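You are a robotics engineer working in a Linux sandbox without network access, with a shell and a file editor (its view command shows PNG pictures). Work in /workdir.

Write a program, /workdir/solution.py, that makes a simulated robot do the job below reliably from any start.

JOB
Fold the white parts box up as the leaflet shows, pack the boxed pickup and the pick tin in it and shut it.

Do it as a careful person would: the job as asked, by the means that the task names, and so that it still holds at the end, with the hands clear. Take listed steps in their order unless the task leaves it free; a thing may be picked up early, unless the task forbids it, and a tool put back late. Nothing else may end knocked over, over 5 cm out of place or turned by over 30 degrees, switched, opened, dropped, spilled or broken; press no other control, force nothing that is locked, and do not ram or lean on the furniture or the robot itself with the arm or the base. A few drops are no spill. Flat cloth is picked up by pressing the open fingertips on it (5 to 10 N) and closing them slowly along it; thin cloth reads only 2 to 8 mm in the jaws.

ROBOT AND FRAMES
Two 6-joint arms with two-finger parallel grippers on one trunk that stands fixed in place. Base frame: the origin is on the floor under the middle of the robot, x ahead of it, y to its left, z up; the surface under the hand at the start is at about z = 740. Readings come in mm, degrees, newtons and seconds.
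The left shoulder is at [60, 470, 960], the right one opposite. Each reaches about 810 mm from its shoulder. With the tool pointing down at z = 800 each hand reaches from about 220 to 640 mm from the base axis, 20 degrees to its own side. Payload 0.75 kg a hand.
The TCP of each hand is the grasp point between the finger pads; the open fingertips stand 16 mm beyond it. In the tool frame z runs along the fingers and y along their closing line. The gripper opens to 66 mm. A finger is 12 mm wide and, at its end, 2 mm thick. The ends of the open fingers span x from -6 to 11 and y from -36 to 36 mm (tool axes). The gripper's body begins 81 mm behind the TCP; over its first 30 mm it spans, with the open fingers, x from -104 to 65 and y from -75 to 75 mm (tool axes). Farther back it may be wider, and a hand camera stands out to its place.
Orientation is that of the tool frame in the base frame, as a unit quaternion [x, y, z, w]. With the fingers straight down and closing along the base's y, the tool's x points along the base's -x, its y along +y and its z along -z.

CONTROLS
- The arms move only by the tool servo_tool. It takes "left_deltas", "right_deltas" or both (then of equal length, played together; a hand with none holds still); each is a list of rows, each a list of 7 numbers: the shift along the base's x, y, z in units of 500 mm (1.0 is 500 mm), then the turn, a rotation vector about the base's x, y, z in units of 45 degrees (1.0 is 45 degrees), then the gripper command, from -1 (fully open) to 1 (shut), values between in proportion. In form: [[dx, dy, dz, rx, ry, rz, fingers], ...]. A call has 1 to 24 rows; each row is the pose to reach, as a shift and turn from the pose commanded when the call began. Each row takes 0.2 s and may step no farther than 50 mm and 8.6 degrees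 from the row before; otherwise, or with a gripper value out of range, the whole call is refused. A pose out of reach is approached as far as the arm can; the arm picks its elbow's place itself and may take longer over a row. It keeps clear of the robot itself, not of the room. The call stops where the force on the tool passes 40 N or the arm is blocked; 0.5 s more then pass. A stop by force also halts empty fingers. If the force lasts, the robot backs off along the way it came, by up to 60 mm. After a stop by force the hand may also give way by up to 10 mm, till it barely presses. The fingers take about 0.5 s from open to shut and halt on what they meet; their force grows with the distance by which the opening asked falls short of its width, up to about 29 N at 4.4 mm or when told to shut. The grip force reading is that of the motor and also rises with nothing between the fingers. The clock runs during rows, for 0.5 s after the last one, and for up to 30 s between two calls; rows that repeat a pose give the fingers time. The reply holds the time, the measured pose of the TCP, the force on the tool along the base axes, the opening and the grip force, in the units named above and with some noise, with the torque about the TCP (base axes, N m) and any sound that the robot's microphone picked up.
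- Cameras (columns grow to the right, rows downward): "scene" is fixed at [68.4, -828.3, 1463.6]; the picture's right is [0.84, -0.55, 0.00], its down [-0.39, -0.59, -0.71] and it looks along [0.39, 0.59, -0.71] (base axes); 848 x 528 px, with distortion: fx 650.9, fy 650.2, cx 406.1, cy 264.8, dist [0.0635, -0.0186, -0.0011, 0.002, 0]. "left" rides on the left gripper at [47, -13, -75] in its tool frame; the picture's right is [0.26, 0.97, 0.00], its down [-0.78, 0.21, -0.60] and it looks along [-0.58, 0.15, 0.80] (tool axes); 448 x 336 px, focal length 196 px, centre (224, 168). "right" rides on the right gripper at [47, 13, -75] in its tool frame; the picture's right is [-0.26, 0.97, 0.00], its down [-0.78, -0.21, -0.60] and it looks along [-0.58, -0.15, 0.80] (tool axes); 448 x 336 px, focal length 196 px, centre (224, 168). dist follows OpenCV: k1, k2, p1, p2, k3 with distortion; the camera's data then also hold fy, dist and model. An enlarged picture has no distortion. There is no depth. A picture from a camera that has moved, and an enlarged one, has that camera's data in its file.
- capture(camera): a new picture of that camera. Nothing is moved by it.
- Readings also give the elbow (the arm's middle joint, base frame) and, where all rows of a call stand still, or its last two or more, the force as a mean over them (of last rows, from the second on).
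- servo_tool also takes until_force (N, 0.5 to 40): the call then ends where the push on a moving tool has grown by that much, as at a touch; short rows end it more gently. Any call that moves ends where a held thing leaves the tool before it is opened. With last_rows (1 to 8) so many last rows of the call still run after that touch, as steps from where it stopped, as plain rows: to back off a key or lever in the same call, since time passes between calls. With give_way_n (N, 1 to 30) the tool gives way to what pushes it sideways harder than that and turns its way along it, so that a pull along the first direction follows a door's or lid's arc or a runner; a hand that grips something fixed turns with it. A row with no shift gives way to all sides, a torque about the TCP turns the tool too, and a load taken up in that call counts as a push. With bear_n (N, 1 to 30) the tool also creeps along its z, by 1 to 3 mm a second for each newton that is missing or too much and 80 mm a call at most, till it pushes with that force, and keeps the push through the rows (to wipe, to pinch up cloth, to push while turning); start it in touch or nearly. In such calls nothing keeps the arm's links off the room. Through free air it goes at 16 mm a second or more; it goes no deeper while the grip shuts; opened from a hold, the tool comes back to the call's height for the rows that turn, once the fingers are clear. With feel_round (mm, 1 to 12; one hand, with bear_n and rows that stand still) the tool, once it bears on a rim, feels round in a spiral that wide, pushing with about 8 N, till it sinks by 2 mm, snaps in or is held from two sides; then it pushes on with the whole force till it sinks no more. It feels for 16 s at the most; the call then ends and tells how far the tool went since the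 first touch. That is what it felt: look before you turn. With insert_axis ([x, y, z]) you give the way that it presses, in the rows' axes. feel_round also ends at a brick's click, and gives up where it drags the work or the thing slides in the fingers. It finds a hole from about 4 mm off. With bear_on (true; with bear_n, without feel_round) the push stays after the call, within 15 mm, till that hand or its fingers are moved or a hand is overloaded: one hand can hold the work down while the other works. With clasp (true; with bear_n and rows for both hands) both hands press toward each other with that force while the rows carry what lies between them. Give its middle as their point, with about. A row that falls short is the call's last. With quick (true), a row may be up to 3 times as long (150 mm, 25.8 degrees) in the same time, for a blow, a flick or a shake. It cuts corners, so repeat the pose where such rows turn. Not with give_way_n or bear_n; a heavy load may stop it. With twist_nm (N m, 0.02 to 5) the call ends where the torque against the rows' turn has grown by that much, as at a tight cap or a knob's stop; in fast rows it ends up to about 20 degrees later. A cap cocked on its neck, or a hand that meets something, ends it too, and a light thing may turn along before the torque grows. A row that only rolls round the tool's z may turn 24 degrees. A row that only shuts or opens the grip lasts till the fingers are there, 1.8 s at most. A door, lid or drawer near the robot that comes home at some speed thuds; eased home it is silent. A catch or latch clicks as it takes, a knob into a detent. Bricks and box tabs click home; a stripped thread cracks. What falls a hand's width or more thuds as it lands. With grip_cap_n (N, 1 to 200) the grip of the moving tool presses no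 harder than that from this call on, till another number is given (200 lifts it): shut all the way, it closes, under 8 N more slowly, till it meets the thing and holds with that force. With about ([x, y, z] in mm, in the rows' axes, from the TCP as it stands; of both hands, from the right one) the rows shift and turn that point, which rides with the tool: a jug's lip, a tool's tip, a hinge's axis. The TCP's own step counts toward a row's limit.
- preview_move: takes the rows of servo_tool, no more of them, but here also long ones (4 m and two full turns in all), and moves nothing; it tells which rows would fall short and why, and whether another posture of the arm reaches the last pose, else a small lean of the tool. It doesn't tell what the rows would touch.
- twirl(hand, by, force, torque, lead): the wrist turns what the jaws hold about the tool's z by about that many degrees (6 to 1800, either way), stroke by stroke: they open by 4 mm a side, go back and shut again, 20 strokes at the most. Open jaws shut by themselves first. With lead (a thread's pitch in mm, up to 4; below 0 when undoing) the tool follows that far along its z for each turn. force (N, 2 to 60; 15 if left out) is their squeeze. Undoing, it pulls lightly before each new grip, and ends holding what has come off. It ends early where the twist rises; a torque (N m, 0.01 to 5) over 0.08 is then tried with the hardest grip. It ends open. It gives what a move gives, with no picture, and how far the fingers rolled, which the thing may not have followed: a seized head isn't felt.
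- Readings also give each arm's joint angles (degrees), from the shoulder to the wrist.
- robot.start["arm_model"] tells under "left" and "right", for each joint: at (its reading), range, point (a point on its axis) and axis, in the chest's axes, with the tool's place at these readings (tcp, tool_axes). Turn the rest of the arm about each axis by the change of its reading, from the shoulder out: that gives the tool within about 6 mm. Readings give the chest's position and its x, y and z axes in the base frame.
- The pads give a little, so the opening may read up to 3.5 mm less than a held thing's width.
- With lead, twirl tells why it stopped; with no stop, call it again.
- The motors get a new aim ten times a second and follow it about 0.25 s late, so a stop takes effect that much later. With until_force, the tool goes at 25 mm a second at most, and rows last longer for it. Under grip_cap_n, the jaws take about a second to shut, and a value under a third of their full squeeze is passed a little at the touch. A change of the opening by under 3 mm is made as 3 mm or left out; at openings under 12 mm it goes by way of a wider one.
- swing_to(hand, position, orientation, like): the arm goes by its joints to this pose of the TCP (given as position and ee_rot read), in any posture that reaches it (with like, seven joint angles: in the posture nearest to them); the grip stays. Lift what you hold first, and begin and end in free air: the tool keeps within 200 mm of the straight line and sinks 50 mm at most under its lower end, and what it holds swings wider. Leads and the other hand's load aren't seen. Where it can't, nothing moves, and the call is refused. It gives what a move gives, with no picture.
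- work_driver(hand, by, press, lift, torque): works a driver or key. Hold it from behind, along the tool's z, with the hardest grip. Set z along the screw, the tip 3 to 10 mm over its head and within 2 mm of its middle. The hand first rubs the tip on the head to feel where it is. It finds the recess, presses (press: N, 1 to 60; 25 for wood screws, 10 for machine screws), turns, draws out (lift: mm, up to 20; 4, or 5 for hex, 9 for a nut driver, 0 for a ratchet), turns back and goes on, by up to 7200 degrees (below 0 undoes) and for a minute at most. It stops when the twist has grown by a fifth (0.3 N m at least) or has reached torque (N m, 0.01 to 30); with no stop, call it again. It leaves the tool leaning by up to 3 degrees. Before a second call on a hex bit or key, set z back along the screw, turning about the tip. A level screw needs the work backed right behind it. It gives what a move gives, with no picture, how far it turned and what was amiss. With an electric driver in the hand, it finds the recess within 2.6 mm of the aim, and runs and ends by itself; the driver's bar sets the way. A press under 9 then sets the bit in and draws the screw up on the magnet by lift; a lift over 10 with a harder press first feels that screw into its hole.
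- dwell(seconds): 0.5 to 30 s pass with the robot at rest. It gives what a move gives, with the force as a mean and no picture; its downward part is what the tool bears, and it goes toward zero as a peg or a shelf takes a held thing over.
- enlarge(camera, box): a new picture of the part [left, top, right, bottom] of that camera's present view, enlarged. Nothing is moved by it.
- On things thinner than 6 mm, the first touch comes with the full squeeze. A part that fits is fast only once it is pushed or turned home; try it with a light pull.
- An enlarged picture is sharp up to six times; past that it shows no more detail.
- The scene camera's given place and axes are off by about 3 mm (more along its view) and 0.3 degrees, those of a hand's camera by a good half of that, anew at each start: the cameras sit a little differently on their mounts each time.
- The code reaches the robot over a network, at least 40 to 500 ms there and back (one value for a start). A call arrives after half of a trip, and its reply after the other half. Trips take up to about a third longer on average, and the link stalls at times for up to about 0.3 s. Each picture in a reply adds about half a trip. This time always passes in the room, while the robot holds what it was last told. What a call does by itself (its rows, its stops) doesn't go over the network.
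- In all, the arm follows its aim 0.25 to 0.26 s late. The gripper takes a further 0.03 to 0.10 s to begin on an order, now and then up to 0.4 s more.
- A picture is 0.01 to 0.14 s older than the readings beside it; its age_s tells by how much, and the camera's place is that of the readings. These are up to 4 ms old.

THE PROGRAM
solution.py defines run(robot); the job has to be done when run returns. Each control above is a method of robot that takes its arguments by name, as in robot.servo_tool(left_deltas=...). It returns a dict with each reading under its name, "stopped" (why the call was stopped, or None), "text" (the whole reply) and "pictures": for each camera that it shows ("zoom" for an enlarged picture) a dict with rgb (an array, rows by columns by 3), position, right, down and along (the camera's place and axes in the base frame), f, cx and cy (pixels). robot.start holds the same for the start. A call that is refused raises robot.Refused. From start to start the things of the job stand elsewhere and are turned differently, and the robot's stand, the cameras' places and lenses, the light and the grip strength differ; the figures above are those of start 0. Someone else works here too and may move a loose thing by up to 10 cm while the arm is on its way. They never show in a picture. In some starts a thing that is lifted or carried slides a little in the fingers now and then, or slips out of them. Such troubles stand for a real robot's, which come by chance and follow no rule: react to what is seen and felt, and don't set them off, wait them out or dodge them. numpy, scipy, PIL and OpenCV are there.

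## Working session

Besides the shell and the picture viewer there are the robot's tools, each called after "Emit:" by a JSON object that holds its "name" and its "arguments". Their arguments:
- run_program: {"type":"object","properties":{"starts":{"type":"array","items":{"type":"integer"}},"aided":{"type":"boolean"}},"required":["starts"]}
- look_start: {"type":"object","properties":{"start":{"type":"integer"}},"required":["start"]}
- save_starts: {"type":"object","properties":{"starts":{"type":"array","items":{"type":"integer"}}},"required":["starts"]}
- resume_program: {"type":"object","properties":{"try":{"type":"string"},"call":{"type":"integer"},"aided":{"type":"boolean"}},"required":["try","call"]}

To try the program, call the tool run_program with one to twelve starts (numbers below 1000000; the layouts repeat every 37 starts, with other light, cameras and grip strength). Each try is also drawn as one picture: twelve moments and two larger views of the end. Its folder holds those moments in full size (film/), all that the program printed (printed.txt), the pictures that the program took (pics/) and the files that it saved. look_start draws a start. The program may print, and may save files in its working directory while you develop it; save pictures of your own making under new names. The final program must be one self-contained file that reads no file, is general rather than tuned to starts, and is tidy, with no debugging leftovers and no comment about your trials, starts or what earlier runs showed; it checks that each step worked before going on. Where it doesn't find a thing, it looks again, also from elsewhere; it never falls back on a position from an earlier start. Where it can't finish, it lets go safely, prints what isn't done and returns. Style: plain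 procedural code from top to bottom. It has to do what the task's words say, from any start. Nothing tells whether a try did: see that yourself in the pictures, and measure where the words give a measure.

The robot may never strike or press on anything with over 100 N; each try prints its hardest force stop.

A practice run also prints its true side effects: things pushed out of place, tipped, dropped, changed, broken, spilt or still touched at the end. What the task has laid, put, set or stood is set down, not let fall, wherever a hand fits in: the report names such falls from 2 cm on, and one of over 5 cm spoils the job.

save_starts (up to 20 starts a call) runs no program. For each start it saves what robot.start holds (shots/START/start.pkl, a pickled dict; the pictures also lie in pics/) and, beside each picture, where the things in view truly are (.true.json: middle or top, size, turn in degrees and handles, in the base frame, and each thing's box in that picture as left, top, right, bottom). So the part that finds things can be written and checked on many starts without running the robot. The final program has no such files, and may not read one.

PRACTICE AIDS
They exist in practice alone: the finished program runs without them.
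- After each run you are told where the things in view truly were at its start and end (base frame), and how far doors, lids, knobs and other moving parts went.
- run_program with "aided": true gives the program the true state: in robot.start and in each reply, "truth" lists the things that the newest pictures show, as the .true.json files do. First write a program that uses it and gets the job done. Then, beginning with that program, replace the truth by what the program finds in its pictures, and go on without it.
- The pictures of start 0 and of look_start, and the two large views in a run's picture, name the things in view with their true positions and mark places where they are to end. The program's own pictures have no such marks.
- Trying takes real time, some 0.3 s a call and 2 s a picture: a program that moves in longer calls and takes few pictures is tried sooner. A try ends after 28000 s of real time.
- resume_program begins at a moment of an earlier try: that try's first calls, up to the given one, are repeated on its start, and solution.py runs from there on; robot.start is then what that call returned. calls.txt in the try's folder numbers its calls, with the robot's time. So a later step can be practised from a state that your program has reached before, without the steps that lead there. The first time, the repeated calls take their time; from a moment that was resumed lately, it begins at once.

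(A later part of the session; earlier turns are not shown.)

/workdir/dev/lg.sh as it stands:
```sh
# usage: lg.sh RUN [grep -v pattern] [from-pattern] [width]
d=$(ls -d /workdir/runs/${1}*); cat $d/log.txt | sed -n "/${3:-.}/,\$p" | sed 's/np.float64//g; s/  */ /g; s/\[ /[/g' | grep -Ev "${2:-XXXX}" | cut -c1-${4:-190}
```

Emit:
{"name": "run_program", "arguments": {"starts": [0,1,3,6,8,9,12,17], "aided": true}}

```text
start 0: the program ran to its end; ended at 138 s after 68 calls; force stops 0; side effects: boxed pickup was let fall 4 cm into its place; picture: runs/050_start0/film.png
truly, at the start (base frame, mm): white parts box middle [440.0, -264.0, 741.0], turned 179.0 degrees; boxed pickup middle [420.0, 114.0, 750.0], turned 105.0 degrees; white parts box inside top [440.0, -266.0, 743.0], turned 179.0 degrees; pick tin middle [436.0, -1.0, 749.0], turned -179.0 degrees; white parts box back wall middle [438.0, -372.0, 741.0], turned to -0.0 degrees (shut 90.0, open 0.0); white parts box inner wall middle [442.0, -100.0, 741.0], turned to -0.0 degrees (shut 90.0, open 0.0); white parts box lid middle [437.0, -474.0, 741.0], turned to 0.0 degrees (shut 90.0, open 0.0); white parts box wall top middle [442.0, -128.0, 741.0], turned to -0.0 degrees (shut 90.0, open 0.0); white parts box right front ear middle [329.0, -155.0, 741.0], turned to -0.0 degrees (shut 90.0, open 0.0); white parts box right back ear middle [326.0, -370.0, 741.0], turned to 0.0 degrees (shut 90.0, open 0.0); white parts box right lid wing middle [335.0, -475.0, 741.0], turned to 0.0 degrees (shut 90.0, open 0.0); white parts box left back ear middle [550.0, -373.0, 741.0], turned to 0.0 degrees (shut 90.0, open 0.0); white parts box left lid wing middle [539.0, -478.0, 741.0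], turned to 0.0 degrees (shut 90.0, open 0.0); white parts box front wall middle [441.0, -157.0, 741.0], turned to -0.0 degrees (shut 90.0, open 0.0); white parts box lid flap middle [436.0, -571.0, 741.0], turned to 0.0 degrees (shut 90.0, open 0.0); white parts box right side middle [328.0, -263.0, 741.0], turned to 0.0 degrees (shut 90.0, open 0.0)
truly, at the end (base frame, mm): white parts box middle [440.0, -264.0, 741.0], turned 179.0 degrees; boxed pickup middle [416.0, 126.0, 750.0], turned 114.0 degrees; white parts box inside top [440.0, -266.0, 743.0], turned 179.0 degrees; pick tin middle [527.0, 209.0, 749.0], turned 171.0 degrees; green power plug middle [433.0, 238.0, 745.0], turned -90.0 degrees; green power lead middle [340.0, 271.0, 743.0]; green power plug middle [433.0, 302.0, 745.0], turned -90.0 degrees; red jack plug middle [423.0, 377.0, 747.0], turned -90.0 degrees; white parts box inner wall middle [442.0, -100.0, 741.0], turned to -0.0 degrees (shut 90.0, open 0.0); bush nut middle [291.0, -705.0, 753.0], turned -90.0 degrees; bush nut middle [291.0, -747.0, 753.0], turned -90.0 degrees; peg board middle [274.0, -810.0, 749.0], turned -90.0 degrees; white parts box wall top middle [442.0, -128.0, 741.0], turned to -0.0 degrees (shut 90.0, open 0.0); white parts box front wall middle [441.0, -157.0, 741.0], turned to -0.0 degrees (shut 90.0, open 0.0); white parts box right front ear middle [329.0, -155.0, 741.0], turned to -0.0 degrees (shut 90.0, open 0.0); white parts box left front ear middle [553.0, -158.0, 741.0], turned to -0.0 degrees (shut 90.0, open 0.0)
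truly, parts that move: white parts box back wall turns from 90 (shut) to 0 (open) degrees: -0 at the start, -0 to -0 on the way, -0 at the end; white parts box inner wall turns from 90 (shut) to 0 (open) degrees: -0 at the start, -0 to -0 on the way, -0 at the end; white parts box lid turns from 90 (shut) to 0 (open) degrees: 0 at the start, 0 to 0 on the way, 0 at the end; white parts box wall top turns from 90 (shut) to 0 (open) degrees: -0 at the start, -0 to -0 on the way, -0 at the end; white parts box right front ear turns from 90 (shut) to 0 (open) degrees: -0 at the start, -0 to -0 on the way, -0 at the end; white parts box right back ear turns from 90 (shut) to 0 (open) degrees: 0 at the start, 0 to 0 on the way, 0 at the end; white parts box right lid wing turns from 90 (shut) to 0 (open) degrees: 0 at the start, 0 to 0 on the way, 0 at the end; white parts box left back ear turns from 90 (shut) to 0 (open) degrees: 0 at the start, 0 to 0 on the way, 0 at the end
raise_sides: the left hand was stopped on its way

start 1: the program ran to its end; ended at 1052 s after 540 calls; force stops 0; side effects: none; picture: runs/050_start1/film.png
truly, at the start (base frame, mm): white parts box middle [272.0, -65.0, 741.0], turned -168.0 degrees; boxed pickup middle [474.0, 171.0, 750.0], turned 11.0 degrees; white parts box inside top [272.0, -66.0, 743.0], turned -168.0 degrees; pick tin middle [357.0, 183.0, 749.0], turned 129.0 degrees; green power plug middle [383.0, 288.0, 745.0], turned -90.0 degrees; green power plug middle [383.0, 352.0, 745.0], turned -90.0 degrees; green power lead middle [290.0, 321.0, 743.0]; white parts box back wall middle [295.0, -170.0, 741.0], turned to -0.0 degrees (shut 90.0, open 0.0); white parts box left side middle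 [382.0, -41.0, 741.0], turned to 0.0 degrees (shut 90.0, open 0.0); red jack plug middle [373.0, 427.0, 747.0], turned -90.0 degrees; white parts box right side middle [162.0, -88.0, 741.0], turned to -0.0 degrees (shut 90.0, open 0.0); white parts box front wall middle [250.0, 40.0, 741.0], turned to -0.0 degrees (shut 90.0, open 0.0); white parts box left back ear middle [404.0, -146.0, 741.0], turned to 0.0 degrees (shut 90.0, open 0.0); white parts box left front ear middle [359.0, 64.0, 741.0], turned to -0.0 degrees (shut 90.0, open 0.0); white parts box right back ear middle [185.0, -193.0, 741.0], turned to 0.0 degrees (shut 90.0, open 0.0); white parts box wall top middle [244.0, 68.0, 741.0], turned to -0.0 degrees (shut 90.0, open 0.0)
truly, at the end (base frame, mm): white parts box middle [399.0, -27.0, 742.0], turned 178.0 degrees; boxed pickup middle [529.0, 240.0, 750.0], turned 0.0 degrees; white parts box inside top [399.0, -29.0, 743.0], turned 178.0 degrees; pick tin middle [351.0, 224.0, 749.0], turned -81.0 degrees; white parts box back wall middle [396.0, -134.0, 742.0], turned to -0.0 degrees (shut 90.0, open 0.0); white parts box left back ear middle [455.0, -105.0, 768.0], turned to 93.6 degrees (shut 90.0, open 0.0); white parts box right back ear middle [338.0, -102.0, 768.0], turned to 91.9 degrees (shut 90.0, open 0.0); white parts box left side middle [486.0, -29.0, 767.0], turned to 87.9 degrees (shut 90.0, open 0.0); white parts box right side middle [312.0, -24.0, 767.0], turned to 88.8 degrees (shut 90.0, open 0.0); white parts box lid middle [393.0, -236.0, 741.0], turned to 0.0 degrees (shut 90.0, open 0.0); white parts box right front ear middle [343.0, 53.0, 768.0], turned to 89.5 degrees (shut 90.0, open 0.0); white parts box inner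 wall middle [401.0, 63.0, 798.0], turned to 66.5 degrees (shut 90.0, open 0.0); white parts box front wall middle [401.0, 71.0, 762.0], turned to 52.1 degrees (shut 90.0, open 0.0); white parts box wall top middle [402.0, 86.0, 785.0], turned to 39.0 degrees (shut 90.0, open 0.0); white parts box left lid wing middle [494.0, -242.0, 742.0], turned to 0.2 degrees (shut 90.0, open 0.0); white parts box right lid wing middle [291.0, -236.0, 742.0], turned to 0.2 degrees (shut 90.0, open 0.0)
truly, parts that move: white parts box back wall turns from 90 (shut) to 0 (open) degrees: -0 at the start, -0.1 to 0.2 on the way, -0 at the end; white parts box left side turns from 90 (shut) to 0 (open) degrees: 0 at the start, 0 to 150.2 on the way, 87.9 at the end; white parts box right side turns from 90 (shut) to 0 (open) degrees: -0 at the start, -0 to 153.2 on the way, 88.8 at the end; white parts box front wall turns from 90 (shut) to 0 (open) degrees: -0 at the start, -0.2 to 91.2 on the way, 52.1 at the end; white parts box left back ear turns from 90 (shut) to 0 (open) degrees: 0 at the start, -32.2 to 172 on the way, 93.6 at the end; white parts box left front ear turns from 90 (shut) to 0 (open) degrees: -0 at the start, -31.9 to 172 on the way, 89.2 at the end; white parts box right back ear turns from 90 (shut) to 0 (open) degrees: 0 at the start, -41.5 to 172 on the way, 91.9 at the end; white parts box wall top turns from 90 (shut) to 0 (open) degrees: -0 at the start, -0 to 68.3 on the way, 39 at the end
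close_front: the tabs do not click home

start 3: the program ran to its end; ended at 958 s after 455 calls; force stops 0; side effects: po box left back ear is still touched; picture: runs/050_start3/film.png
truly, at the start (base frame, mm): white parts box middle [468.0, -123.0, 741.0], turned 176.0 degrees; boxed pickup middle [490.0, 247.0, 750.0], turned 40.0 degrees; white parts box inside top [468.0, -125.0, 743.0], turned 176.0 degrees; pick tin middle [615.0, 80.0, 749.0], turned -16.0 degrees; white parts box right side middle [356.0, -116.0, 741.0], turned to -0.0 degrees (shut 90.0, open 0.0); white parts box right front ear middle [363.0, -9.0, 741.0], turned to -0.0 degrees (shut 90.0, open 0.0); white parts box right back ear middle [350.0, -223.0, 741.0], turned to 0.0 degrees (shut 90.0, open 0.0); white parts box inner wall middle [478.0, 41.0, 741.0], turned to -0.0 degrees (shut 90.0, open 0.0); white parts box front wall middle [475.0, -16.0, 741.0], turned to -0.0 degrees (shut 90.0, open 0.0); white parts box wall top middle [477.0, 13.0, 741.0], turned to -0.0 degrees (shut 90.0, open 0.0); white parts box back wall middle [462.0, -230.0, 741.0], turned to -0.0 degrees (shut 90.0, open 0.0); white parts box right lid wing middle [354.0, -329.0, 741.0], turned to 0.0 degrees (shut 90.0, open 0.0); green power lead middle [440.0, 421.0, 743.0]; white parts box left side middle [580.0, -130.0, 741.0], turned to 0.0 degrees (shut 90.0, open 0.0); white parts box lid middle [455.0, -332.0, 741.0], turned to 0.0 degrees (shut 90.0, open 0.0); green power plug middle [533.0, 388.0, 745.0], turned -90.0 degrees
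truly, at the end (base frame, mm): white parts box middle [399.0, -11.0, 742.0], turned -177.0 degrees; boxed pickup middle [490.0, 247.0, 750.0], turned 40.0 degrees; white parts box inside top [399.0, -13.0, 743.0], turned -177.0 degrees; pick tin middle [615.0, 80.0, 749.0], turned -16.0 degrees; white parts box back wall middle [404.0, -118.0, 742.0], turned to -0.1 degrees (shut 90.0, open 0.0); white parts box left back ear middle [462.0, -92.0, 767.0], turned to 76.6 degrees (shut 90.0, open 0.0); white parts box right back ear middle [345.0, -92.0, 767.0], turned to 91.0 degrees (shut 90.0, open 0.0); white parts box wall top middle [394.0, 68.0, 793.0], turned to 88.5 degrees (shut 90.0, open 0.0); white parts box inner wall middle [395.0, 64.0, 768.0], turned to 90.7 degrees (shut 90.0, open 0.0); white parts box front wall middle [394.0, 71.0, 767.0], turned to 89.4 degrees (shut 90.0, open 0.0); white parts box right side middle [312.0, -16.0, 767.0], turned to 89.1 degrees (shut 90.0, open 0.0); white parts box left side middle [485.0, -6.0, 767.0], turned to 89.1 degrees (shut 90.0, open 0.0); white parts box lid middle [410.0, -220.0, 741.0], turned to 0.0 degrees (shut 90.0, open 0.0); white parts box left lid wing middle [512.0, -218.0, 742.0], turned to 0.2 degrees (shut 90.0, open 0.0); white parts box right lid wing middle [309.0, -229.0, 742.0], turned to 0.1 degrees (shut 90.0, open 0.0); white parts box lid flap middle [415.0, -317.0, 742.0], turned to 0.1 degrees (shut 90.0, open 0.0)
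truly, parts that move: white parts box right side turns from 90 (shut) to 0 (open) degrees: -0 at the start, -0 to 153.6 on the way, 89.1 at the end; white parts box right front ear turns from 90 (shut) to 0 (open) degrees: -0 at the start, -43.3 to 172 on the way, 89.6 at the end; white parts box right back ear turns from 90 (shut) to 0 (open) degrees: 0 at the start, -43.7 to 172 on the way, 91 at the end; white parts box inner wall turns from 90 (shut) to 0 (open) degrees: -0 at the start, -0 to 110.3 on the way, 90.7 at the end; white parts box front wall turns from 90 (shut) to 0 (open) degrees: -0 at the start, -0.2 to 91.2 on the way, 89.4 at the end; white parts box wall top turns from 90 (shut) to 0 (open) degrees: -0 at the start, -0.3 to 88.6 on the way, 88.5 at the end; white parts box back wall turns from 90 (shut) to 0 (open) degrees: -0 at the start, -0.3 to 0.3 on the way, -0.1 at the end; white parts box right lid wing turns from 90 (shut) to 0 (open) degrees: 0 at the start, 0 to 0.2 on the way, 0.1 at the end
close_front: the box is not where it was

start 6: the program ran to its end; ended at 104 s after 51 calls; force stops 0; side effects: pick tin was let fall 3 cm into its place; picture: runs/050_start6/film.png
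truly, at the start (base frame, mm): white parts box middle [381.0, -161.0, 741.0], turned -148.0 degrees; boxed pickup middle [424.0, 248.0, 750.0], turned -179.0 degrees; white parts box inside top [382.0, -162.0, 743.0], turned -148.0 degrees; pick tin middle [406.0, 114.0, 749.0], turned 8.0 degrees; white parts box front wall middle [324.0, -70.0, 741.0], turned to -0.0 degrees (shut 90.0, open 0.0); white parts box right side middle [286.0, -221.0, 741.0], turned to -0.0 degrees (shut 90.0, open 0.0); white parts box wall top middle [308.0, -46.0, 741.0], turned to -0.0 degrees (shut 90.0, open 0.0); white parts box right front ear middle [229.0, -130.0, 741.0], turned to -0.0 degrees (shut 90.0, open 0.0); white parts box inner wall middle [293.0, -22.0, 741.0], turned to -0.0 degrees (shut 90.0, open 0.0); white parts box left side middle [476.0, -100.0, 741.0], turned to 0.0 degrees (shut 90.0, open 0.0); white parts box left front ear middle [418.0, -10.0, 741.0], turned to -0.0 degrees (shut 90.0, open 0.0); white parts box back wall middle [439.0, -251.0, 741.0], turned to -0.0 degrees (shut 90.0, open 0.0); white parts box right back ear middle [344.0, -311.0, 741.0], turned to 0.0 degrees (shut 90.0, open 0.0); white parts box left back ear middle [533.0, -191.0, 741.0], turned to 0.0 degrees (shut 90.0, open 0.0); green power plug middle [433.0, 338.0, 745.0], turned -90.0 degrees; green power lead middle [340.0, 371.0, 743.0]
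truly, at the end (base frame, mm): white parts box middle [381.0, -161.0, 741.0], turned -148.0 degrees; boxed pickup middle [424.0, 248.0, 750.0], turned -179.0 degrees; white parts box inside top [382.0, -162.0, 743.0], turned -148.0 degrees; pick tin middle [487.0, 197.0, 749.0], turned 39.0 degrees; green power plug middle [433.0, 338.0, 745.0], turned -90.0 degrees; green power plug middle [433.0, 402.0, 745.0], turned -90.0 degrees; white parts box left front ear middle [418.0, -10.0, 741.0], turned to -0.0 degrees (shut 90.0, open 0.0); bush nut middle [291.0, -605.0, 753.0], turned -90.0 degrees; green power lead middle [340.0, 371.0, 743.0]; white parts box right lid wing middle [409.0, -394.0, 741.0], turned to 0.0 degrees (shut 90.0, open 0.0); white parts box right back ear middle [344.0, -311.0, 741.0], turned to 0.0 degrees (shut 90.0, open 0.0); bush nut middle [291.0, -647.0, 753.0], turned -90.0 degrees; bush nut middle [291.0, -689.0, 753.0], turned -90.0 degrees; white parts box left side middle [476.0, -100.0, 741.0], turned to 0.0 degrees (shut 90.0, open 0.0); white parts box inner wall middle [293.0, -22.0, 741.0], turned to -0.0 degrees (shut 90.0, open 0.0); white parts box lid middle [493.0, -337.0, 741.0], turned to 0.0 degrees (shut 90.0, open 0.0)
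truly, parts that move: white parts box front wall turns from 90 (shut) to 0 (open) degrees: -0 at the start, -0 to -0 on the way, -0 at the end; white parts box right side turns from 90 (shut) to 0 (open) degrees: -0 at the start, -0 to -0 on the way, -0 at the end; white parts box wall top turns from 90 (shut) to 0 (open) degrees: -0 at the start, -0 to -0 on the way, -0 at the end; white parts box right front ear turns from 90 (shut) to 0 (open) degrees: -0 at the start, -0 to -0 on the way, -0 at the end; white parts box inner wall turns from 90 (shut) to 0 (open) degrees: -0 at the start, -0 to -0 on the way, -0 at the end; white parts box left side turns from 90 (shut) to 0 (open) degrees: 0 at the start, 0 to 0 on the way, 0 at the end; white parts box left front ear turns from 90 (shut) to 0 (open) degrees: -0 at the start, -0 to -0 on the way, -0 at the end; white parts box back wall turns from 90 (shut) to 0 (open) degrees: -0 at the start, -0 to -0 on the way, -0 at the end
raise_sides: the left hand was stopped on its way

start 8: the program ran to its end; ended at 1154 s after 504 calls; force stops 1, the hardest at 40 N; side effects: none; picture: runs/050_start8/film.png
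truly, at the start (base frame, mm): white parts box middle [423.0, -282.0, 741.0], turned 169.0 degrees; boxed pickup middle [350.0, 32.0, 750.0], turned 159.0 degrees; white parts box inside top [423.0, -284.0, 743.0], turned 169.0 degrees; pick tin middle [304.0, -63.0, 749.0], turned -84.0 degrees; white parts box right front ear middle [334.0, -155.0, 741.0], turned to -0.0 degrees (shut 90.0, open 0.0); white parts box inner wall middle [455.0, -120.0, 741.0], turned to -0.0 degrees (shut 90.0, open 0.0); white parts box wall top middle [449.0, -148.0, 741.0], turned to -0.0 degrees (shut 90.0, open 0.0); white parts box front wall middle [444.0, -177.0, 741.0], turned to -0.0 degrees (shut 90.0, open 0.0); white parts box right back ear middle [293.0, -365.0, 741.0], turned to 0.0 degrees (shut 90.0, open 0.0); white parts box right side middle [313.0, -260.0, 741.0], turned to -0.0 degrees (shut 90.0, open 0.0); white parts box back wall middle [403.0, -387.0, 741.0], turned to -0.0 degrees (shut 90.0, open 0.0); white parts box right lid wing middle [283.0, -471.0, 741.0], turned to 0.0 degrees (shut 90.0, open 0.0); white parts box lid middle [383.0, -487.0, 741.0], turned to 0.0 degrees (shut 90.0, open 0.0); green power plug middle [383.0, 288.0, 745.0], turned -90.0 degrees; green power lead middle [290.0, 321.0, 743.0]; white parts box left front ear middle [554.0, -198.0, 741.0], turned to -0.0 degrees (shut 90.0, open 0.0)
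truly, at the end (base frame, mm): white parts box middle [384.0, -4.0, 741.0], turned 178.0 degrees; boxed pickup middle [434.0, 221.0, 750.0], turned 180.0 degrees; white parts box inside top [384.0, -5.0, 743.0], turned 178.0 degrees; pick tin middle [316.0, 232.0, 749.0], turned 107.0 degrees; white parts box inner wall middle [387.0, 87.0, 798.0], turned to 72.0 degrees (shut 90.0, open 0.0); white parts box back wall middle [380.0, -111.0, 743.0], turned to 3.8 degrees (shut 90.0, open 0.0); white parts box wall top middle [388.0, 110.0, 785.0], turned to 34.1 degrees (shut 90.0, open 0.0); white parts box front wall middle [388.0, 94.0, 762.0], turned to 51.8 degrees (shut 90.0, open 0.0); white parts box left back ear middle [440.0, -90.0, 768.0], turned to 77.3 degrees (shut 90.0, open 0.0); white parts box left front ear middle [445.0, 73.0, 768.0], turned to 88.8 degrees (shut 90.0, open 0.0); white parts box right back ear middle [322.0, -77.0, 768.0], turned to 94.1 degrees (shut 90.0, open 0.0); white parts box right front ear middle [329.0, 77.0, 768.0], turned to 89.4 degrees (shut 90.0, open 0.0); white parts box left side middle [471.0, -7.0, 767.0], turned to 88.7 degrees (shut 90.0, open 0.0); white parts box right side middle [297.0, 0.0, 767.0], turned to 88.8 degrees (shut 90.0, open 0.0); white parts box lid middle [375.0, -212.0, 748.0], turned to -1.1 degrees (shut 90.0, open 0.0); white parts box left lid wing middle [477.0, -220.0, 749.0], turned to 1.3 degrees (shut 90.0, open 0.0)
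truly, parts that move: white parts box right front ear turns from 90 (shut) to 0 (open) degrees: -0 at the start, -43.6 to 172 on the way, 89.4 at the end; white parts box inner wall turns from 90 (shut) to 0 (open) degrees: -0 at the start, -0.3 to 123.3 on the way, 72 at the end; white parts box wall top turns from 90 (shut) to 0 (open) degrees: -0 at the start, -0 to 61 on the way, 34.1 at the end; white parts box front wall turns from 90 (shut) to 0 (open) degrees: -0 at the start, -0.2 to 90.8 on the way, 51.8 at the end; white parts box right back ear turns from 90 (shut) to 0 (open) degrees: 0 at the start, -44 to 172 on the way, 94.1 at the end; white parts box right side turns from 90 (shut) to 0 (open) degrees: -0 at the start, -0 to 153.7 on the way, 88.8 at the end; white parts box back wall turns from 90 (shut) to 0 (open) degrees: -0 at the start, -0.1 to 16.3 on the way, 3.8 at the end; white parts box right lid wing turns from 90 (shut) to 0 (open) degrees: 0 at the start, 0 to 0.2 on the way, 0.2 at the end
close_front: the left hand was stopped on its way

start 9: the program ran to its end; ended at 1175 s after 499 calls; force stops 1, the hardest at 40 N; side effects: none; picture: runs/050_start9/film.png
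truly, at the start (base frame, mm): white parts box middle [406.0, -213.0, 741.0], turned -171.0 degrees; boxed pickup middle [608.0, 135.0, 750.0], turned -8.0 degrees; white parts box inside top [406.0, -215.0, 743.0], turned -171.0 degrees; pick tin middle [423.0, 111.0, 749.0], turned -96.0 degrees; white parts box back wall middle [423.0, -319.0, 741.0], turned to -0.0 degrees (shut 90.0, open 0.0); white parts box inner wall middle [380.0, -51.0, 741.0], turned to -0.0 degrees (shut 90.0, open 0.0); white parts box right side middle [295.0, -231.0, 741.0], turned to -0.0 degrees (shut 90.0, open 0.0); white parts box right back ear middle [312.0, -336.0, 741.0], turned to 0.0 degrees (shut 90.0, open 0.0); white parts box wall top middle [385.0, -79.0, 741.0], turned to -0.0 degrees (shut 90.0, open 0.0); white parts box left side middle [517.0, -196.0, 741.0], turned to 0.0 degrees (shut 90.0, open 0.0); white parts box left back ear middle [533.0, -301.0, 741.0], turned to 0.0 degrees (shut 90.0, open 0.0); white parts box front wall middle [389.0, -107.0, 741.0], turned to -0.0 degrees (shut 90.0, open 0.0); white parts box lid middle [439.0, -420.0, 741.0], turned to 0.0 degrees (shut 90.0, open 0.0); white parts box right front ear middle [279.0, -124.0, 741.0], turned to -0.0 degrees (shut 90.0, open 0.0); white parts box right lid wing middle [339.0, -439.0, 741.0], turned to 0.0 degrees (shut 90.0, open 0.0); white parts box left front ear middle [500.0, -89.0, 741.0], turned to -0.0 degrees (shut 90.0, open 0.0)
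truly, at the end (base frame, mm): white parts box middle [383.0, -29.0, 741.0], turned 179.0 degrees; boxed pickup middle [608.0, 135.0, 750.0], turned -8.0 degrees; white parts box inside top [382.0, -31.0, 743.0], turned 179.0 degrees; pick tin middle [427.0, 234.0, 749.0], turned 54.0 degrees; white parts box back wall middle [381.0, -137.0, 742.0], turned to 0.0 degrees (shut 90.0, open 0.0); white parts box left back ear middle [441.0, -107.0, 769.0], turned to 93.5 degrees (shut 90.0, open 0.0); white parts box right back ear middle [323.0, -106.0, 768.0], turned to 93.0 degrees (shut 90.0, open 0.0); white parts box left side middle [471.0, -30.0, 767.0], turned to 86.1 degrees (shut 90.0, open 0.0); white parts box right side middle [295.0, -29.0, 767.0], turned to 87.8 degrees (shut 90.0, open 0.0); white parts box lid middle [380.0, -239.0, 742.0], turned to -0.0 degrees (shut 90.0, open 0.0); white parts box left front ear middle [442.0, 49.0, 769.0], turned to 89.0 degrees (shut 90.0, open 0.0); white parts box right front ear middle [325.0, 50.0, 768.0], turned to 89.2 degrees (shut 90.0, open 0.0); white parts box inner wall middle [384.0, 60.0, 798.0], turned to 70.5 degrees (shut 90.0, open 0.0); white parts box front wall middle [384.0, 68.0, 762.0], turned to 52.4 degrees (shut 90.0, open 0.0); white parts box left lid wing middle [482.0, -243.0, 742.0], turned to 0.2 degrees (shut 90.0, open 0.0); white parts box wall top middle [384.0, 83.0, 785.0], turned to 34.6 degrees (shut 90.0, open 0.0)
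truly, parts that move: white parts box back wall turns from 90 (shut) to 0 (open) degrees: -0 at the start, -0.1 to 0.2 on the way, 0 at the end; white parts box inner wall turns from 90 (shut) to 0 (open) degrees: -0 at the start, -0.2 to 119.8 on the way, 70.5 at the end; white parts box right side turns from 90 (shut) to 0 (open) degrees: -0 at the start, -0 to 153.3 on the way, 87.8 at the end; white parts box right back ear turns from 90 (shut) to 0 (open) degrees: 0 at the start, -41.5 to 172 on the way, 93 at the end; white parts box wall top turns from 90 (shut) to 0 (open) degrees: -0 at the start, -0.1 to 61.8 on the way, 34.6 at the end; white parts box left side turns from 90 (shut) to 0 (open) degrees: 0 at the start, 0 to 149.4 on the way, 86.1 at the end; white parts box left back ear turns from 90 (shut) to 0 (open) degrees: 0 at the start, -28.1 to 172 on the way, 93.5 at the end; white parts box front wall turns from 90 (shut) to 0 (open) degrees: -0 at the start, -0.2 to 91 on the way, 52.4 at the end
close_front: the tabs do not click home

start 12: the program ran to its end; ended at 108 s after 63 calls; force stops 0; side effects: none; picture: runs/050_start12/film.png
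truly, at the start (base frame, mm): white parts box middle [425.0, -79.0, 741.0], turned -175.0 degrees; boxed pickup middle [501.0, 188.0, 750.0], turned -14.0 degrees; white parts box inside top [425.0, -81.0, 743.0], turned -175.0 degrees; pick tin middle [392.0, 169.0, 749.0], turned -171.0 degrees; white parts box right side middle [313.0, -88.0, 741.0], turned to -0.0 degrees (shut 90.0, open 0.0); white parts box right back ear middle [321.0, -194.0, 741.0], turned to 0.0 degrees (shut 90.0, open 0.0); white parts box back wall middle [433.0, -186.0, 741.0], turned to -0.0 degrees (shut 90.0, open 0.0); white parts box right front ear middle [304.0, 20.0, 741.0], turned to -0.0 degrees (shut 90.0, open 0.0); white parts box front wall middle [416.0, 28.0, 741.0], turned to -0.0 degrees (shut 90.0, open 0.0); white parts box right lid wing middle [340.0, -299.0, 741.0], turned to 0.0 degrees (shut 90.0, open 0.0); white parts box inner wall middle [412.0, 85.0, 741.0], turned to -0.0 degrees (shut 90.0, open 0.0); white parts box wall top middle [414.0, 57.0, 741.0], turned to -0.0 degrees (shut 90.0, open 0.0); white parts box lid middle [441.0, -287.0, 741.0], turned to 0.0 degrees (shut 90.0, open 0.0); white parts box left side middle [536.0, -70.0, 741.0], turned to 0.0 degrees (shut 90.0, open 0.0); white parts box left back ear middle [545.0, -176.0, 741.0], turned to 0.0 degrees (shut 90.0, open 0.0); green power lead middle [390.0, 421.0, 743.0]
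truly, at the end (base frame, mm): white parts box middle [425.0, -79.0, 741.0], turned -175.0 degrees; boxed pickup middle [596.0, 167.0, 750.0], turned -12.0 degrees; white parts box inside top [425.0, -81.0, 743.0], turned -175.0 degrees; pick tin middle [386.0, 238.0, 749.0], turned -132.0 degrees; white parts box inner wall middle [412.0, 85.0, 741.0], turned to -0.0 degrees (shut 90.0, open 0.0); white parts box left front ear middle [528.0, 37.0, 741.0], turned to -0.0 degrees (shut 90.0, open 0.0); white parts box wall top middle [414.0, 57.0, 741.0], turned to -0.0 degrees (shut 90.0, open 0.0); white parts box front wall middle [416.0, 28.0, 741.0], turned to -0.0 degrees (shut 90.0, open 0.0); green power plug middle [483.0, 388.0, 745.0], turned -90.0 degrees; bush nut middle [341.0, -555.0, 753.0], turned -90.0 degrees; bush nut middle [341.0, -597.0, 753.0], turned -90.0 degrees; white parts box left side middle [536.0, -70.0, 741.0], turned to 0.0 degrees (shut 90.0, open 0.0); green power lead middle [390.0, 421.0, 743.0]; white parts box right front ear middle [304.0, 20.0, 741.0], turned to -0.0 degrees (shut 90.0, open 0.0); green power plug middle [483.0, 452.0, 745.0], turned -90.0 degrees; bush nut middle [341.0, -639.0, 753.0], turned -90.0 degrees
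truly, parts that move: white parts box right side turns from 90 (shut) to 0 (open) degrees: -0 at the start, -0 to -0 on the way, -0 at the end; white parts box right back ear turns from 90 (shut) to 0 (open) degrees: 0 at the start, 0 to 0 on the way, 0 at the end; white parts box back wall turns from 90 (shut) to 0 (open) degrees: -0 at the start, -0 to -0 on the way, -0 at the end; white parts box right front ear turns from 90 (shut) to 0 (open) degrees: -0 at the start, -0 to -0 on the way, -0 at the end; white parts box front wall turns from 90 (shut) to 0 (open) degrees: -0 at the start, -0 to -0 on the way, -0 at the end; white parts box right lid wing turns from 90 (shut) to 0 (open) degrees: 0 at the start, 0 to 0 on the way, 0 at the end; white parts box inner wall turns from 90 (shut) to 0 (open) degrees: -0 at the start, -0 to -0 on the way, -0 at the end; white parts box wall top turns from 90 (shut) to 0 (open) degrees: -0 at the start, -0 to -0 on the way, -0 at the end
raise_sides: the jaws missed the pickup

start 17: the program ran to its end; ended at 1667 s after 695 calls; force stops 1, the hardest at 40 N; side effects: none; picture: runs/050_start17/film.png
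truly, at the start (base frame, mm): white parts box middle [412.0, -92.0, 741.0], turned 153.0 degrees; boxed pickup middle [351.0, 157.0, 750.0], turned -21.0 degrees; white parts box inside top [412.0, -93.0, 743.0], turned 153.0 degrees; pick tin middle [486.0, 217.0, 749.0], turned 53.0 degrees; green power lead middle [390.0, 371.0, 743.0]; white parts box right side middle [313.0, -40.0, 741.0], turned to -0.0 degrees (shut 90.0, open 0.0); white parts box right back ear middle [264.0, -135.0, 741.0], turned to 0.0 degrees (shut 90.0, open 0.0); green power plug middle [483.0, 338.0, 745.0], turned -90.0 degrees; white parts box right front ear middle [362.0, 55.0, 741.0], turned to -0.0 degrees (shut 90.0, open 0.0); white parts box back wall middle [363.0, -187.0, 741.0], turned to -0.0 degrees (shut 90.0, open 0.0); green power plug middle [483.0, 402.0, 745.0], turned -90.0 degrees; white parts box right lid wing middle [224.0, -234.0, 741.0], turned to 0.0 degrees (shut 90.0, open 0.0); white parts box inner wall middle [488.0, 55.0, 741.0], turned to -0.0 degrees (shut 90.0, open 0.0); white parts box wall top middle [475.0, 29.0, 741.0], turned to -0.0 degrees (shut 90.0, open 0.0); white parts box lid middle [316.0, -277.0, 741.0], turned to 0.0 degrees (shut 90.0, open 0.0); white parts box front wall middle [462.0, 4.0, 741.0], turned to -0.0 degrees (shut 90.0, open 0.0)
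truly, at the end (base frame, mm): white parts box middle [391.0, 6.0, 741.0], turned -179.0 degrees; boxed pickup middle [305.0, 159.0, 750.0], turned -1.0 degrees; white parts box inside top [391.0, 5.0, 743.0], turned -179.0 degrees; pick tin middle [486.0, 217.0, 749.0], turned 53.0 degrees; white parts box front wall middle [390.0, 88.0, 767.0], turned to 89.4 degrees (shut 90.0, open 0.0); green power lead middle [390.0, 371.0, 743.0]; white parts box wall top middle [390.0, 85.0, 792.0], turned to 90.8 degrees (shut 90.0, open 0.0); white parts box inner wall middle [390.0, 81.0, 767.0], turned to 88.4 degrees (shut 90.0, open 0.0); green power plug middle [483.0, 338.0, 745.0], turned -90.0 degrees; white parts box left front ear middle [447.0, 85.0, 767.0], turned to 89.6 degrees (shut 90.0, open 0.0); green power plug middle [483.0, 402.0, 745.0], turned -90.0 degrees; white parts box right side middle [304.0, 5.0, 767.0], turned to 89.3 degrees (shut 90.0, open 0.0); white parts box left side middle [478.0, 7.0, 767.0], turned to 89.3 degrees (shut 90.0, open 0.0); red jack plug middle [473.0, 477.0, 747.0], turned -90.0 degrees; white parts box right back ear middle [333.0, -70.0, 767.0], turned to 94.4 degrees (shut 90.0, open 0.0); white parts box left back ear middle [450.0, -69.0, 767.0], turned to 93.9 degrees (shut 90.0, open 0.0)
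truly, parts that move: white parts box right side turns from 90 (shut) to 0 (open) degrees: -0 at the start, -0 to 157.3 on the way, 89.3 at the end; white parts box right back ear turns from 90 (shut) to 0 (open) degrees: 0 at the start, -55.5 to 172 on the way, 94.4 at the end; white parts box right front ear turns from 90 (shut) to 0 (open) degrees: -0 at the start, -55.2 to 172 on the way, 89.6 at the end; white parts box back wall turns from 90 (shut) to 0 (open) degrees: -0 at the start, -0.2 to 0.2 on the way, 0.1 at the end; white parts box right lid wing turns from 90 (shut) to 0 (open) degrees: 0 at the start, 0 to 172 on the way, 92.8 at the end; white parts box inner wall turns from 90 (shut) to 0 (open) degrees: -0 at the start, -0.3 to 106.4 on the way, 88.4 at the end; white parts box wall top turns from 90 (shut) to 0 (open) degrees: -0 at the start, -0.2 to 94.2 on the way, 90.8 at the end; white parts box lid turns from 90 (shut) to 0 (open) degrees: 0 at the start, -0.2 to 0.1 on the way, -0.1 at the end
pack: the jaws missed the pickup
```

```bash
cd /workdir; cp -r src bak/src_2350; f(){ sh dev/lg.sh $1 'choose' "$2" 220 | sed 's/ tip=\[[^]]*\] miss/ miss/; s/(array(//; s/array(//g' | cut -c1-${3:-170}; }; echo ==0; f 050_start0 'STEP raise_sides' | tail -12; echo ==6; f 050_start6 'STEP raise_sides' | tail -5; echo ==12; f 050_start12 'STEP raise_sides' | tail -5; echo ==17; f 050_start17 'STEP pack' | tail -8
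```

```text
==0
 see pickup s [[421.2, 122.1, 104.7]), 0.5)] || [420. 114. 750. 105. 0.]
 see tin s [[437.3, 5.3, 0.9]), 0.4)] || [436. -1. 749. -179. 0.]
 carry tin (23.0, 12, [437.3, 5.3, 100. , 740. ]), [525., 212., 90., 740.]))
 see tin l [[434.5, 1.5, -0.9]), 0.2)] || [436. -1. 749. -179. 0.]
took tin l #50 miss=[1.8 -0.1 -0.1] F=[-4 5 1] w=48.3/14.4 | box=440,-264,-1 t0
set l #54 miss=[1.5 0.1 0.6] F=[-1 0 3] w=48.3/14.3 | 
 see tin l [[419.7, 376.2, -3. ]), 1.6), ([526. , 210.6, -0.2]), 0.2)] || [527. 209. 749. 171. 0.]
 carry pickup (26.0, 0, [421.2, 122.1, 284.7, 740. ]), [360., 248., 0., 740.]))
 see pickup l [[419.9, 116.5, -75.1]), 0.3)] || [420. 114. 750. 105. 0.]
took pickup l #66 miss=[-1.9 -0.1 -2.2] F=[3 -1 -1] w=44.5/13.6 | 
 STOP stopped in row 5 (left hand): the held thing left the tool; the commanded pose is now the measured one
FAILED the left hand was stopped on its way
==6
 carry tin (26.0, 0, [409. , 113.7, 300. , 740. ]), [525., 236., 0., 740.]))
 see tin l [[410.2, 112.4, -6.5]), 0.4)] || [406. 114. 749. 8. 0.]
took tin l #49 miss=[-0.5 1.2 -1.9] F=[0 1 4] w=48.5/14.8 | box=381,-161,32 t0
 STOP stopped in row 10 (left hand): the held thing left the tool; the commanded pose is now the measured one
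FAILED the left hand was stopped on its way
==12
 see tin l [[390.6, 236.5, -5. ]), 0.4)] || [386. 238. 749. -132. 0.]
 carry pickup ((20.590699672698975), 0, [505.1, 187.3, -13.9, 740. ]), [510., 236., 0., 740.]))
 see pickup l [[505.3, 186. , 166.4]), 0.3)] || [501. 188. 750. -14. 0.]
took pickup l #63 miss=[0.5 -1.1 -1.4] F=[-2 0 0] w=21.1/0.1 | 
FAILED the jaws missed the pickup
==17
 see pickup s [[362.5, 237.1, 181.4]), 0.7)] || [359. 232. 750. 0. 0.]
 slide [407.1 -30.1 -0.7] [392. 10. 0.] {'right': 25}
 look120 r45/48 box=[406.7 -30.1 -0.7] off=[0.7 -0.1 -0.7]
 look121 s346/414 box=[391.8 6.5 0.3] off=[0.8 0.5 -0.7]
 carry pickup (26.0, 0, [362.5, 237.1, 361.4, 740. ]), [391.8, 25.5, 180.3, 743. ]))
 see pickup l [[358. , 232.7, 179.5]), 0.4)] || [359. 232. 750. 0. 0.]
took pickup l #695 miss=[0.4 -1.1 -0.9] F=[1 -1 0] w=6.1/0.1 | P=54 box=391,6,1 t0
FAILED the jaws missed the pickup
```

```bash
cd /workdir; f(){ sh dev/lg.sh $1 'choose' "$2" 220 | sed 's/ tip=\[[^]]*\] miss/ miss/; s/ box=\[[^]]*\]//; s/^ \. l #[0-9]* miss=//; s/ w=[^|]*|//' | cut -c1-${3:-130}; }; echo ==1; f 050_start1 'CHECKPOINT curled'; for s in 9 8 3 17; do echo ==$s; f 050_start$s 'CHECKPOINT curled' | sed -n '9,15p' ; done
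```

```text
==1
CHECKPOINT curled call 413
 look86 r125/148 off=[1.9 -1.4 -0.4]
 look87 l75/99 off=[1.1 0.5 -0.2]
[1.3 4.9 -0.5] F=[-6 7 4] Eff=95 Efn=94 T=-0 I=16 box=390,-44,0 t0
[4.8 2.8 3.2] F=[-1 3 -3] F=10 T=12 I=40
[5.1 2.1 1.7] F=[1 2 -2] F=24
[5.1 2.8 3.3] F=[-4 5 3] F=36
[2.8 2.1 2.4] F=[-4 4 3] F=56 T=9 I=33
[5.2 0.7 1.2] F=[-3 4 2] F=73 T=6 I=28
[4.8 0.3 3. ] F=[-3 4 3] F=86
[3.7 -2.4 3.5] F=[-3 7 3] F=91 T=8
[3.9 -3.1 2.4] F=[-2 10 8] T=21 I=37
[3.9 -0.3 4.7] F=[-5 14 18] T=23 I=34
[4.4 1.1 6.1] F=[-6 14 25] Efn=96 T=27 I=30
[3.4 1.1 3.3] F=[3 -1 -2] Efn=94 F=84 T=13 I=23
[3. 0.7 2. ] F=[4 -2 -4] F=63
[2. 0.4 0.7] F=[3 -2 -4] F=50 T=11 I=21
 look88 s350/425 l0/0 s386/488 l0/0 F=32~5(50) T=21~2(11) I=16~1(21) off=[1.7 -0.3 -0.9] BAD
CHECKPOINT curled call 447
 look89 r63/132 F=32~5(50) I=16~1(21) off=[1.5 -0.7 -0.7] BAD
 look90 l39/42 off=[1. -2.2 -0.3]
[-0.4 -0.4 -0.9] F=[-3 2 2] box=392,-42,0 t0
[1.1 -0.9 -0.2] F=[0 1 0] F=68
[0.4 1.3 0.1] F=[-4 2 2] F=78
[1.8 -0.1 2.7] F=[-4 4 4] F=89
[2. -1.3 1.4] F=[-4 10 4] Efn=97 F=91 T=23 I=30
[2.2 -0.1 1.8] F=[-5 15 12] T=26 I=31
[2.4 1.6 4. ] F=[-6 18 21] T=31 I=26
[2.8 2.7 5.3] F=[-7 20 28] T=36 I=20 box=392,-44,-1 t0
[1.7 1.4 1. ] F=[3 -2 -2] Efn=94 F=85 T=19 I=23
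[1.1 1.5 -1.3] F=[4 -1 -3] F=63 T=17
[0.4 2.2 -0.7] F=[4 -3 -4] F=52 I=21
 look91 s365/425 l0/0 s402/497 l0/0 F=38~4(52) T=26~2(16) off=[1.3 -0.5 0. ] BAD
CHECKPOINT curled call 476
 look92 r78/137 F=38~4(52) off=[1. -0.8 0.2] BAD
 look93 l32/34 off=[1.1 -1.6 0.4]
[0.6 -0.3 -1.4] F=[-3 2 2] Eff=94
[-0. -0.9 -0.4] F=[-3 3 3] F=69
[1.1 -1.8 0.7] F=[-3 3 4] F=80
[1.5 -2.4 4. ] F=[-4 3 5] F=90 T=19
[1.6 -2.3 3.1] F=[-4 10 7] F=91 T=28 I=28
[1.8 -2.1 3.6] F=[-6 17 13] T=30 I=26 box=392,-46,-1 t0
[2.5 0.2 5.5] F=[-7 19 23] T=33 I=22
[2.7 1.3 7.4] F=[-10 20 29] T=35 I=20
[1.3 -0.3 1.6] F=[1 -1 -3] F=85 T=22 I=25
[1.4 1. -1.4] F=[3 -2 -3] F=64 T=18 I=22
[1.4 1. -0.2] F=[4 -2 -3] F=52
 look94 s358/425 l0/0 s391/500 l0/0 F=31~5(52) T=26~2(17) off=[1.4 0.2 0.1] BAD
CHECKPOINT broken call 505
 look95 r191/253 F=31~5(52) Eff=96~0(92) off=[1. 0.7 0.1] BAD
 look96 l61/69 Eff=96~1(92) off=[2. -0.9 0.2]
[1.3 -1.1 1.2] F=[-3 2 2] Sn=90 Eff=92 Efn=92 box=389,-47,-1 t0
[1.5 -1.1 3.1] F=[-1 2 2] F=70
[1.6 -1.6 2.4] F=[-3 3 3] F=81 T=20
[2.1 -0.1 2.6] F=[-4 4 6] F=91 T=32 I=34
[2.1 1.3 0.9] F=[-3 2 7] Eff=95 T=48 I=42
[3.6 2.1 3.5] F=[-2 2 3] Sf=85 Efn=97 T=62
[6. 3.5 2.7] F=[-3 2 5] Sf=87 Eff=93 Efn=94 T=73 I=53
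[6.6 1.7 3.4] F=[-3 4 4] Sf=89 T=85 I=48
[7. 2.2 5.2] F=[-4 4 3] Sf=90 Eff=90 Efn=90 F=88 T=94 I=54
[6.8 2. 5.5] F=[-4 7 5] I=64
[6.4 -0.1 5.5] F=[6 -9 -2] T=90 I=72
[6.5 -0.2 7.2] F=[6 -8 -1] Sf=89 F=90 T=70 I=104
pinch l #527 miss=[6.5 1.8 6.3] F=[8 -9 -1] Sn=88 T=74 I=106
drag tip=[6.3 80.2 19.3] lean=-0.2 F=[2. -3. 17.] w=8.4/17.7 F=89.8 T=74.9 I=105.4 [389.0, -47.0, 741.0] 0
drag tip=[6.5 80. 18.8] lean=-0.6 F=[-4. 3. 21.] w=8.7/17.1 F=90.0 T=77.8 I=102.5 [389.0, -47.0, 741.0] 0
 >> heard: click, click
drag tip=[6.7 79.9 15.6] lean=-0.5 F=[-0. -1. 20.] w=8.7/13.7 F=90.3 T=81.2 I=99.3 [390.0, -47.0, 741.0] 0
drag tip=[7.1 80.1 11.4] lean=-0.5 F=[-1. -0. 16.] w=8.7/10.1 F=90.0 T=81.3 I=99.2 [390.0, -47.0, 741.0] 0
up tip=[12.7 84.6 100.3] lean=-1.5 F=[-1. 0. -2.] w=29.9/0.0 F=89.5 T=80.9 I=98.2 [390.0, -47.0, 741.0] 0
 look97 l80/145 Sf=83~1(89) Eff=96~1(90) Efn=96~1(90) off=[1.3 -0.6 0.2] BAD
lock tip=[47.7 70.9 54.5] lean=8.9 F=[4. -7. 24.] w=0.0/0.0 F=89.4 T=88.3 I=90.9 [389.0, -47.0, 741.0] 0
 look98 l100/127 T=80~3(89) I=99~3(90) off=[3. -0.7 -0.7] BAD
lock tip=[-48.6 75.9 55.5] lean=0.2 F=[0. -1. 30.] w=0.0/0.0 F=89.4 T=90.9 I=88.3 [389.0, -47.0, 741.0] 0
CHECKPOINT close_front call 560
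STEP raise_wings_and_flap 0
 look99 r141/156 off=[1.4 1.2 -1.3]
bite far wing -1 r #566 miss=[-0.1 -0.7 0.6] F=[-7 -4 24] Sf=89 Sn=89 T=91 I=88
 gripped 51.9 expected 52.0
 roll r #568 miss=[1.7 -0.3 0.7] F=[4 0 17] Wf=18
 roll r #569 miss=[1.7 -0.6 1.3] F=[5 0 18] Wf=27
 roll r #570 miss=[-7.2 0.4 -6.7] F=[-1 -1 10] Wf=12 box=392,-47,0 t0
 roll r #571 miss=[-8.8 -0.6 -14.2] F=[4 1 7] 
done inset 8 r #571 miss=[-8.8 -0.6 -14.2] F=[4 1 7] 
 look100 s349/385 r110/115 s395/432 r155/161 Wf=13~1(12) off=[1.4 -0.5 -0.5]
 look101 r160/186 off=[0.6 0.3 -0.5]
bite far wing 13 r #582 miss=[2. 0. 0.7] F=[-1 -3 20] box=389,-45,0 t0
 gripped 57.7 expected 61.0
done inset 18 r #584 miss=[2.2 0.8 0.7] F=[6 1 17] Wf=66
 look102 s191/215 r115/119 s234/258 r159/163 Wf=36~1(32) off=[0.8 0.1 -0.8]
 look103 r205/222 off=[0. 0.6 -0.6]
bite far wing 36 r #592 miss=[0.9 1.4 0.5] F=[-2 -2 23] Wf=32 box=388,-44,-2 t0
done inset 25 r #594 miss=[1.4 1.6 1.8] F=[6 1 22] Wf=153
 look104 s178/189 r132/138 s222/234 r175/184 Wf=81~0(80) off=[0.7 0.3 -0.2]
 look105 r181/202 off=[0.1 0.9 -0.1]
bite far wing 81 r #602 miss=[2.6 -0.4 0.7] F=[-2 -1 22] Wf=80 box=386,-42,-3 t0
done inset 45 r #604 miss=[4.6 -0.2 0.9] F=[6 1 17] Wf=172
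 look106 s203/218 r149/156 s248/265 r194/202 Wf=91~0(90) off=[1.2 0.3 -0.1]
 look107 r226/255 off=[1.7 0.8 -0. ]
bite near wing 3 r #612 miss=[-0.6 -0.9 0.7] F=[2 0 18] Wf=90
 gripped 50.5 expected 52.0
 roll r #614 miss=[-1. -0.6 0.7] F=[-4 -2 17] Wn=18 box=384,-42,-3 t0
 roll r #615 miss=[-0.9 -0.4 0.8] F=[-7 -5 22] Wn=26
 roll r #616 miss=[-0.9 -0.5 1. ] F=[-8 -4 25] Wn=35
 roll r #617 miss=[-0.5 -0.4 1.4] F=[-13 -8 34] Wn=52
done inset 8 r #617 miss=[-0.5 -0.4 1.4] F=[-13 -8 34] 
 look108 s207/211 r158/167 s243/248 r194/203 Wn=23~0(22) off=[0.5 0.5 -0.1]
 look109 r244/278 off=[0.5 1.1 -0.1]
bite near wing 23 r #625 miss=[-1.7 -1.7 0.5] F=[0 -1 20] Wn=22 box=391,-39,-2 t0
 gripped 57.4 expected 61.0
done inset 20 r #627 miss=[-0.1 -1.3 0.8] F=[-12 -7 32] Wn=84
 look110 s207/221 r135/141 s235/248 r174/181 Wn=42~0(41) off=[0.5 0.1 -0.8]
 look111 r66/72 off=[0.9 0.1 -0.9]
bite near wing 42 r #636 miss=[-1.4 -1.2 0.9] F=[1 0 23] Wn=41 box=394,-37,-1 t0
done inset 27 r #638 miss=[-0.4 -0.9 1.7] F=[-13 -7 34] Wn=157
 look112 s177/201 r18/19 s223/247 r47/53 Wn=83~0(83) off=[0.8 0.1 -0.2]
 look113 r76/81 off=[0.7 0.4 -0.3]
bite near wing 83 r #646 miss=[1.2 -0.5 1. ] F=[2 0 22] Wn=83 box=397,-35,-1 t0
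done inset 45 r #648 miss=[2. -0.6 1.5] F=[-12 -5 30] Wn=172
 look114 s229/257 r23/23 s278/338 r58/60 Wn=93~0(93) off=[0.6 -0.5 -0.1]
 look115 r60/62 off=[0.9 0.3 -0.2]
bite flap 2 r #656 miss=[-0.7 -0.1 1. ] F=[0 3 22] Wn=93 box=401,-34,-1 t0
 gripped 52.5 expected 52.7
 roll r #658 miss=[-0.3 -0.6 1.4] F=[-3 -3 22] P=19
 roll r #659 miss=[-0.3 -0.4 1.7] F=[-5 -3 21] P=27
 roll r #660 miss=[-0.2 -0.4 1.9] F=[-6 -5 27] P=35
 roll r #661 miss=[0.1 0. 2.1] F=[-7 -9 33] P=52
done inset 8 r #661 miss=[0.1 0. 2.1] F=[-7 -9 33] 
 look116 s222/282 r14/16 s243/305 r58/59 P=23~1(23) off=[0.8 -0.6 -0. ]
 look117 r60/60 off=[0.6 -0. -0. ]
bite flap 23 r #669 miss=[1.2 -0.6 1.2] F=[-2 1 20] P=23
 gripped 58.9 expected 61.0
done inset 19 r #671 miss=[1.9 3.3 -1. ] F=[-3 -3 25] P=95
 look118 s225/286 r17/21 s227/288 r59/63 P=54~1(54) off=[1.1 -0.1 -0.7]
CHECKPOINT raise_wings_and_flap call 674
STEP pack 0
 see pickup s [(array([362.5, 237.1, 181.4]), 0.7)] || [359. 232. 750. 0. 0.]
 slide [407.1 -30.1 -0.7] [392. 10. 0.] {'right': 25}
 look120 r45/48 off=[0.7 -0.1 -0.7]
 look121 s346/414 off=[0.8 0.5 -0.7]
 carry pickup (26.0, 0, array([362.5, 237.1, 361.4, 740. ]), array([391.8, 25.5, 180.3, 743. ]))
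 see pickup l [(array([358. , 232.7, 179.5]), 0.4)] || [359. 232. 750. 0. 0.]
took pickup l #695 miss=[0.4 -1.1 -0.9] F=[1 -1 0] P=54 box=391,6,1 t0
FAILED the jaws missed the pickup
==9
[3.4 2.3 -0.1] F=[-3 4 2] F=70 T=6 I=31
[4.3 1. 2.1] F=[-3 4 4] F=84 I=30
[2.2 -4.2 2.6] F=[-3 7 4] F=91 T=8
[2. -3.3 2.1] F=[-2 10 9] T=16 I=41
[2.4 -1.2 4.1] F=[-4 13 20] T=19 I=38
[2.8 0.1 5.5] F=[-6 14 25] Eff=96 T=25 I=33
[1. 0.9 -0.5] F=[4 -1 -2] Eff=94 F=85 T=12 I=26
==8
[3.1 0.5 3.8] F=[-3 5 5] F=64 I=51
[3. 0.2 6.3] F=[-2 4 8] F=72 T=16 I=56
[0.2 -9.4 7.1] F=[-1 3 6] F=85 T=14 I=53
[0.4 -9. 9.2] F=[-2 10 16] F=88 I=49
[0.6 -6.9 11. ] F=[-6 16 27] F=89
[0.8 -5.5 13.1] F=[-8 14 31] 
[-0.3 -4.5 6.1] F=[2 -2 1] F=83 T=12
==3
[2.8 1.3 1.2] F=[-3 4 3] F=72 T=9 I=32
[3.4 -1.2 5.3] F=[-4 4 5] F=84
[0.1 -5.2 5.9] F=[-1 6 2] F=91
[0.1 -4.9 4.7] F=[-1 9 9] T=16 I=43
[0.6 -2.5 6.5] F=[-6 15 20] T=18 I=41
[0.6 -1.2 8.9] F=[-7 15 26] 
[1.5 -2.5 4. ] F=[3 -2 0] F=88 T=9 I=28
==17
[5.2 0.7 1.2] F=[-3 4 2] F=73 T=6 I=28
[4.8 0.3 3. ] F=[-3 4 3] F=86
[3.7 -2.4 3.5] F=[-3 7 3] F=91 T=8
[3.9 -3.1 2.4] F=[-2 10 8] T=21 I=37
[3.9 -0.3 4.7] F=[-5 14 18] T=23 I=34
[4.4 1.1 6.1] F=[-6 14 25] Efn=96 T=27 I=30
[3.4 1.1 3.3] F=[3 -1 -2] Efn=94 F=84 T=13 I=23cat: /workdir/runs/050_start1: Is a directory
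cat: /workdir/runs/050_start12: Is a directory
```

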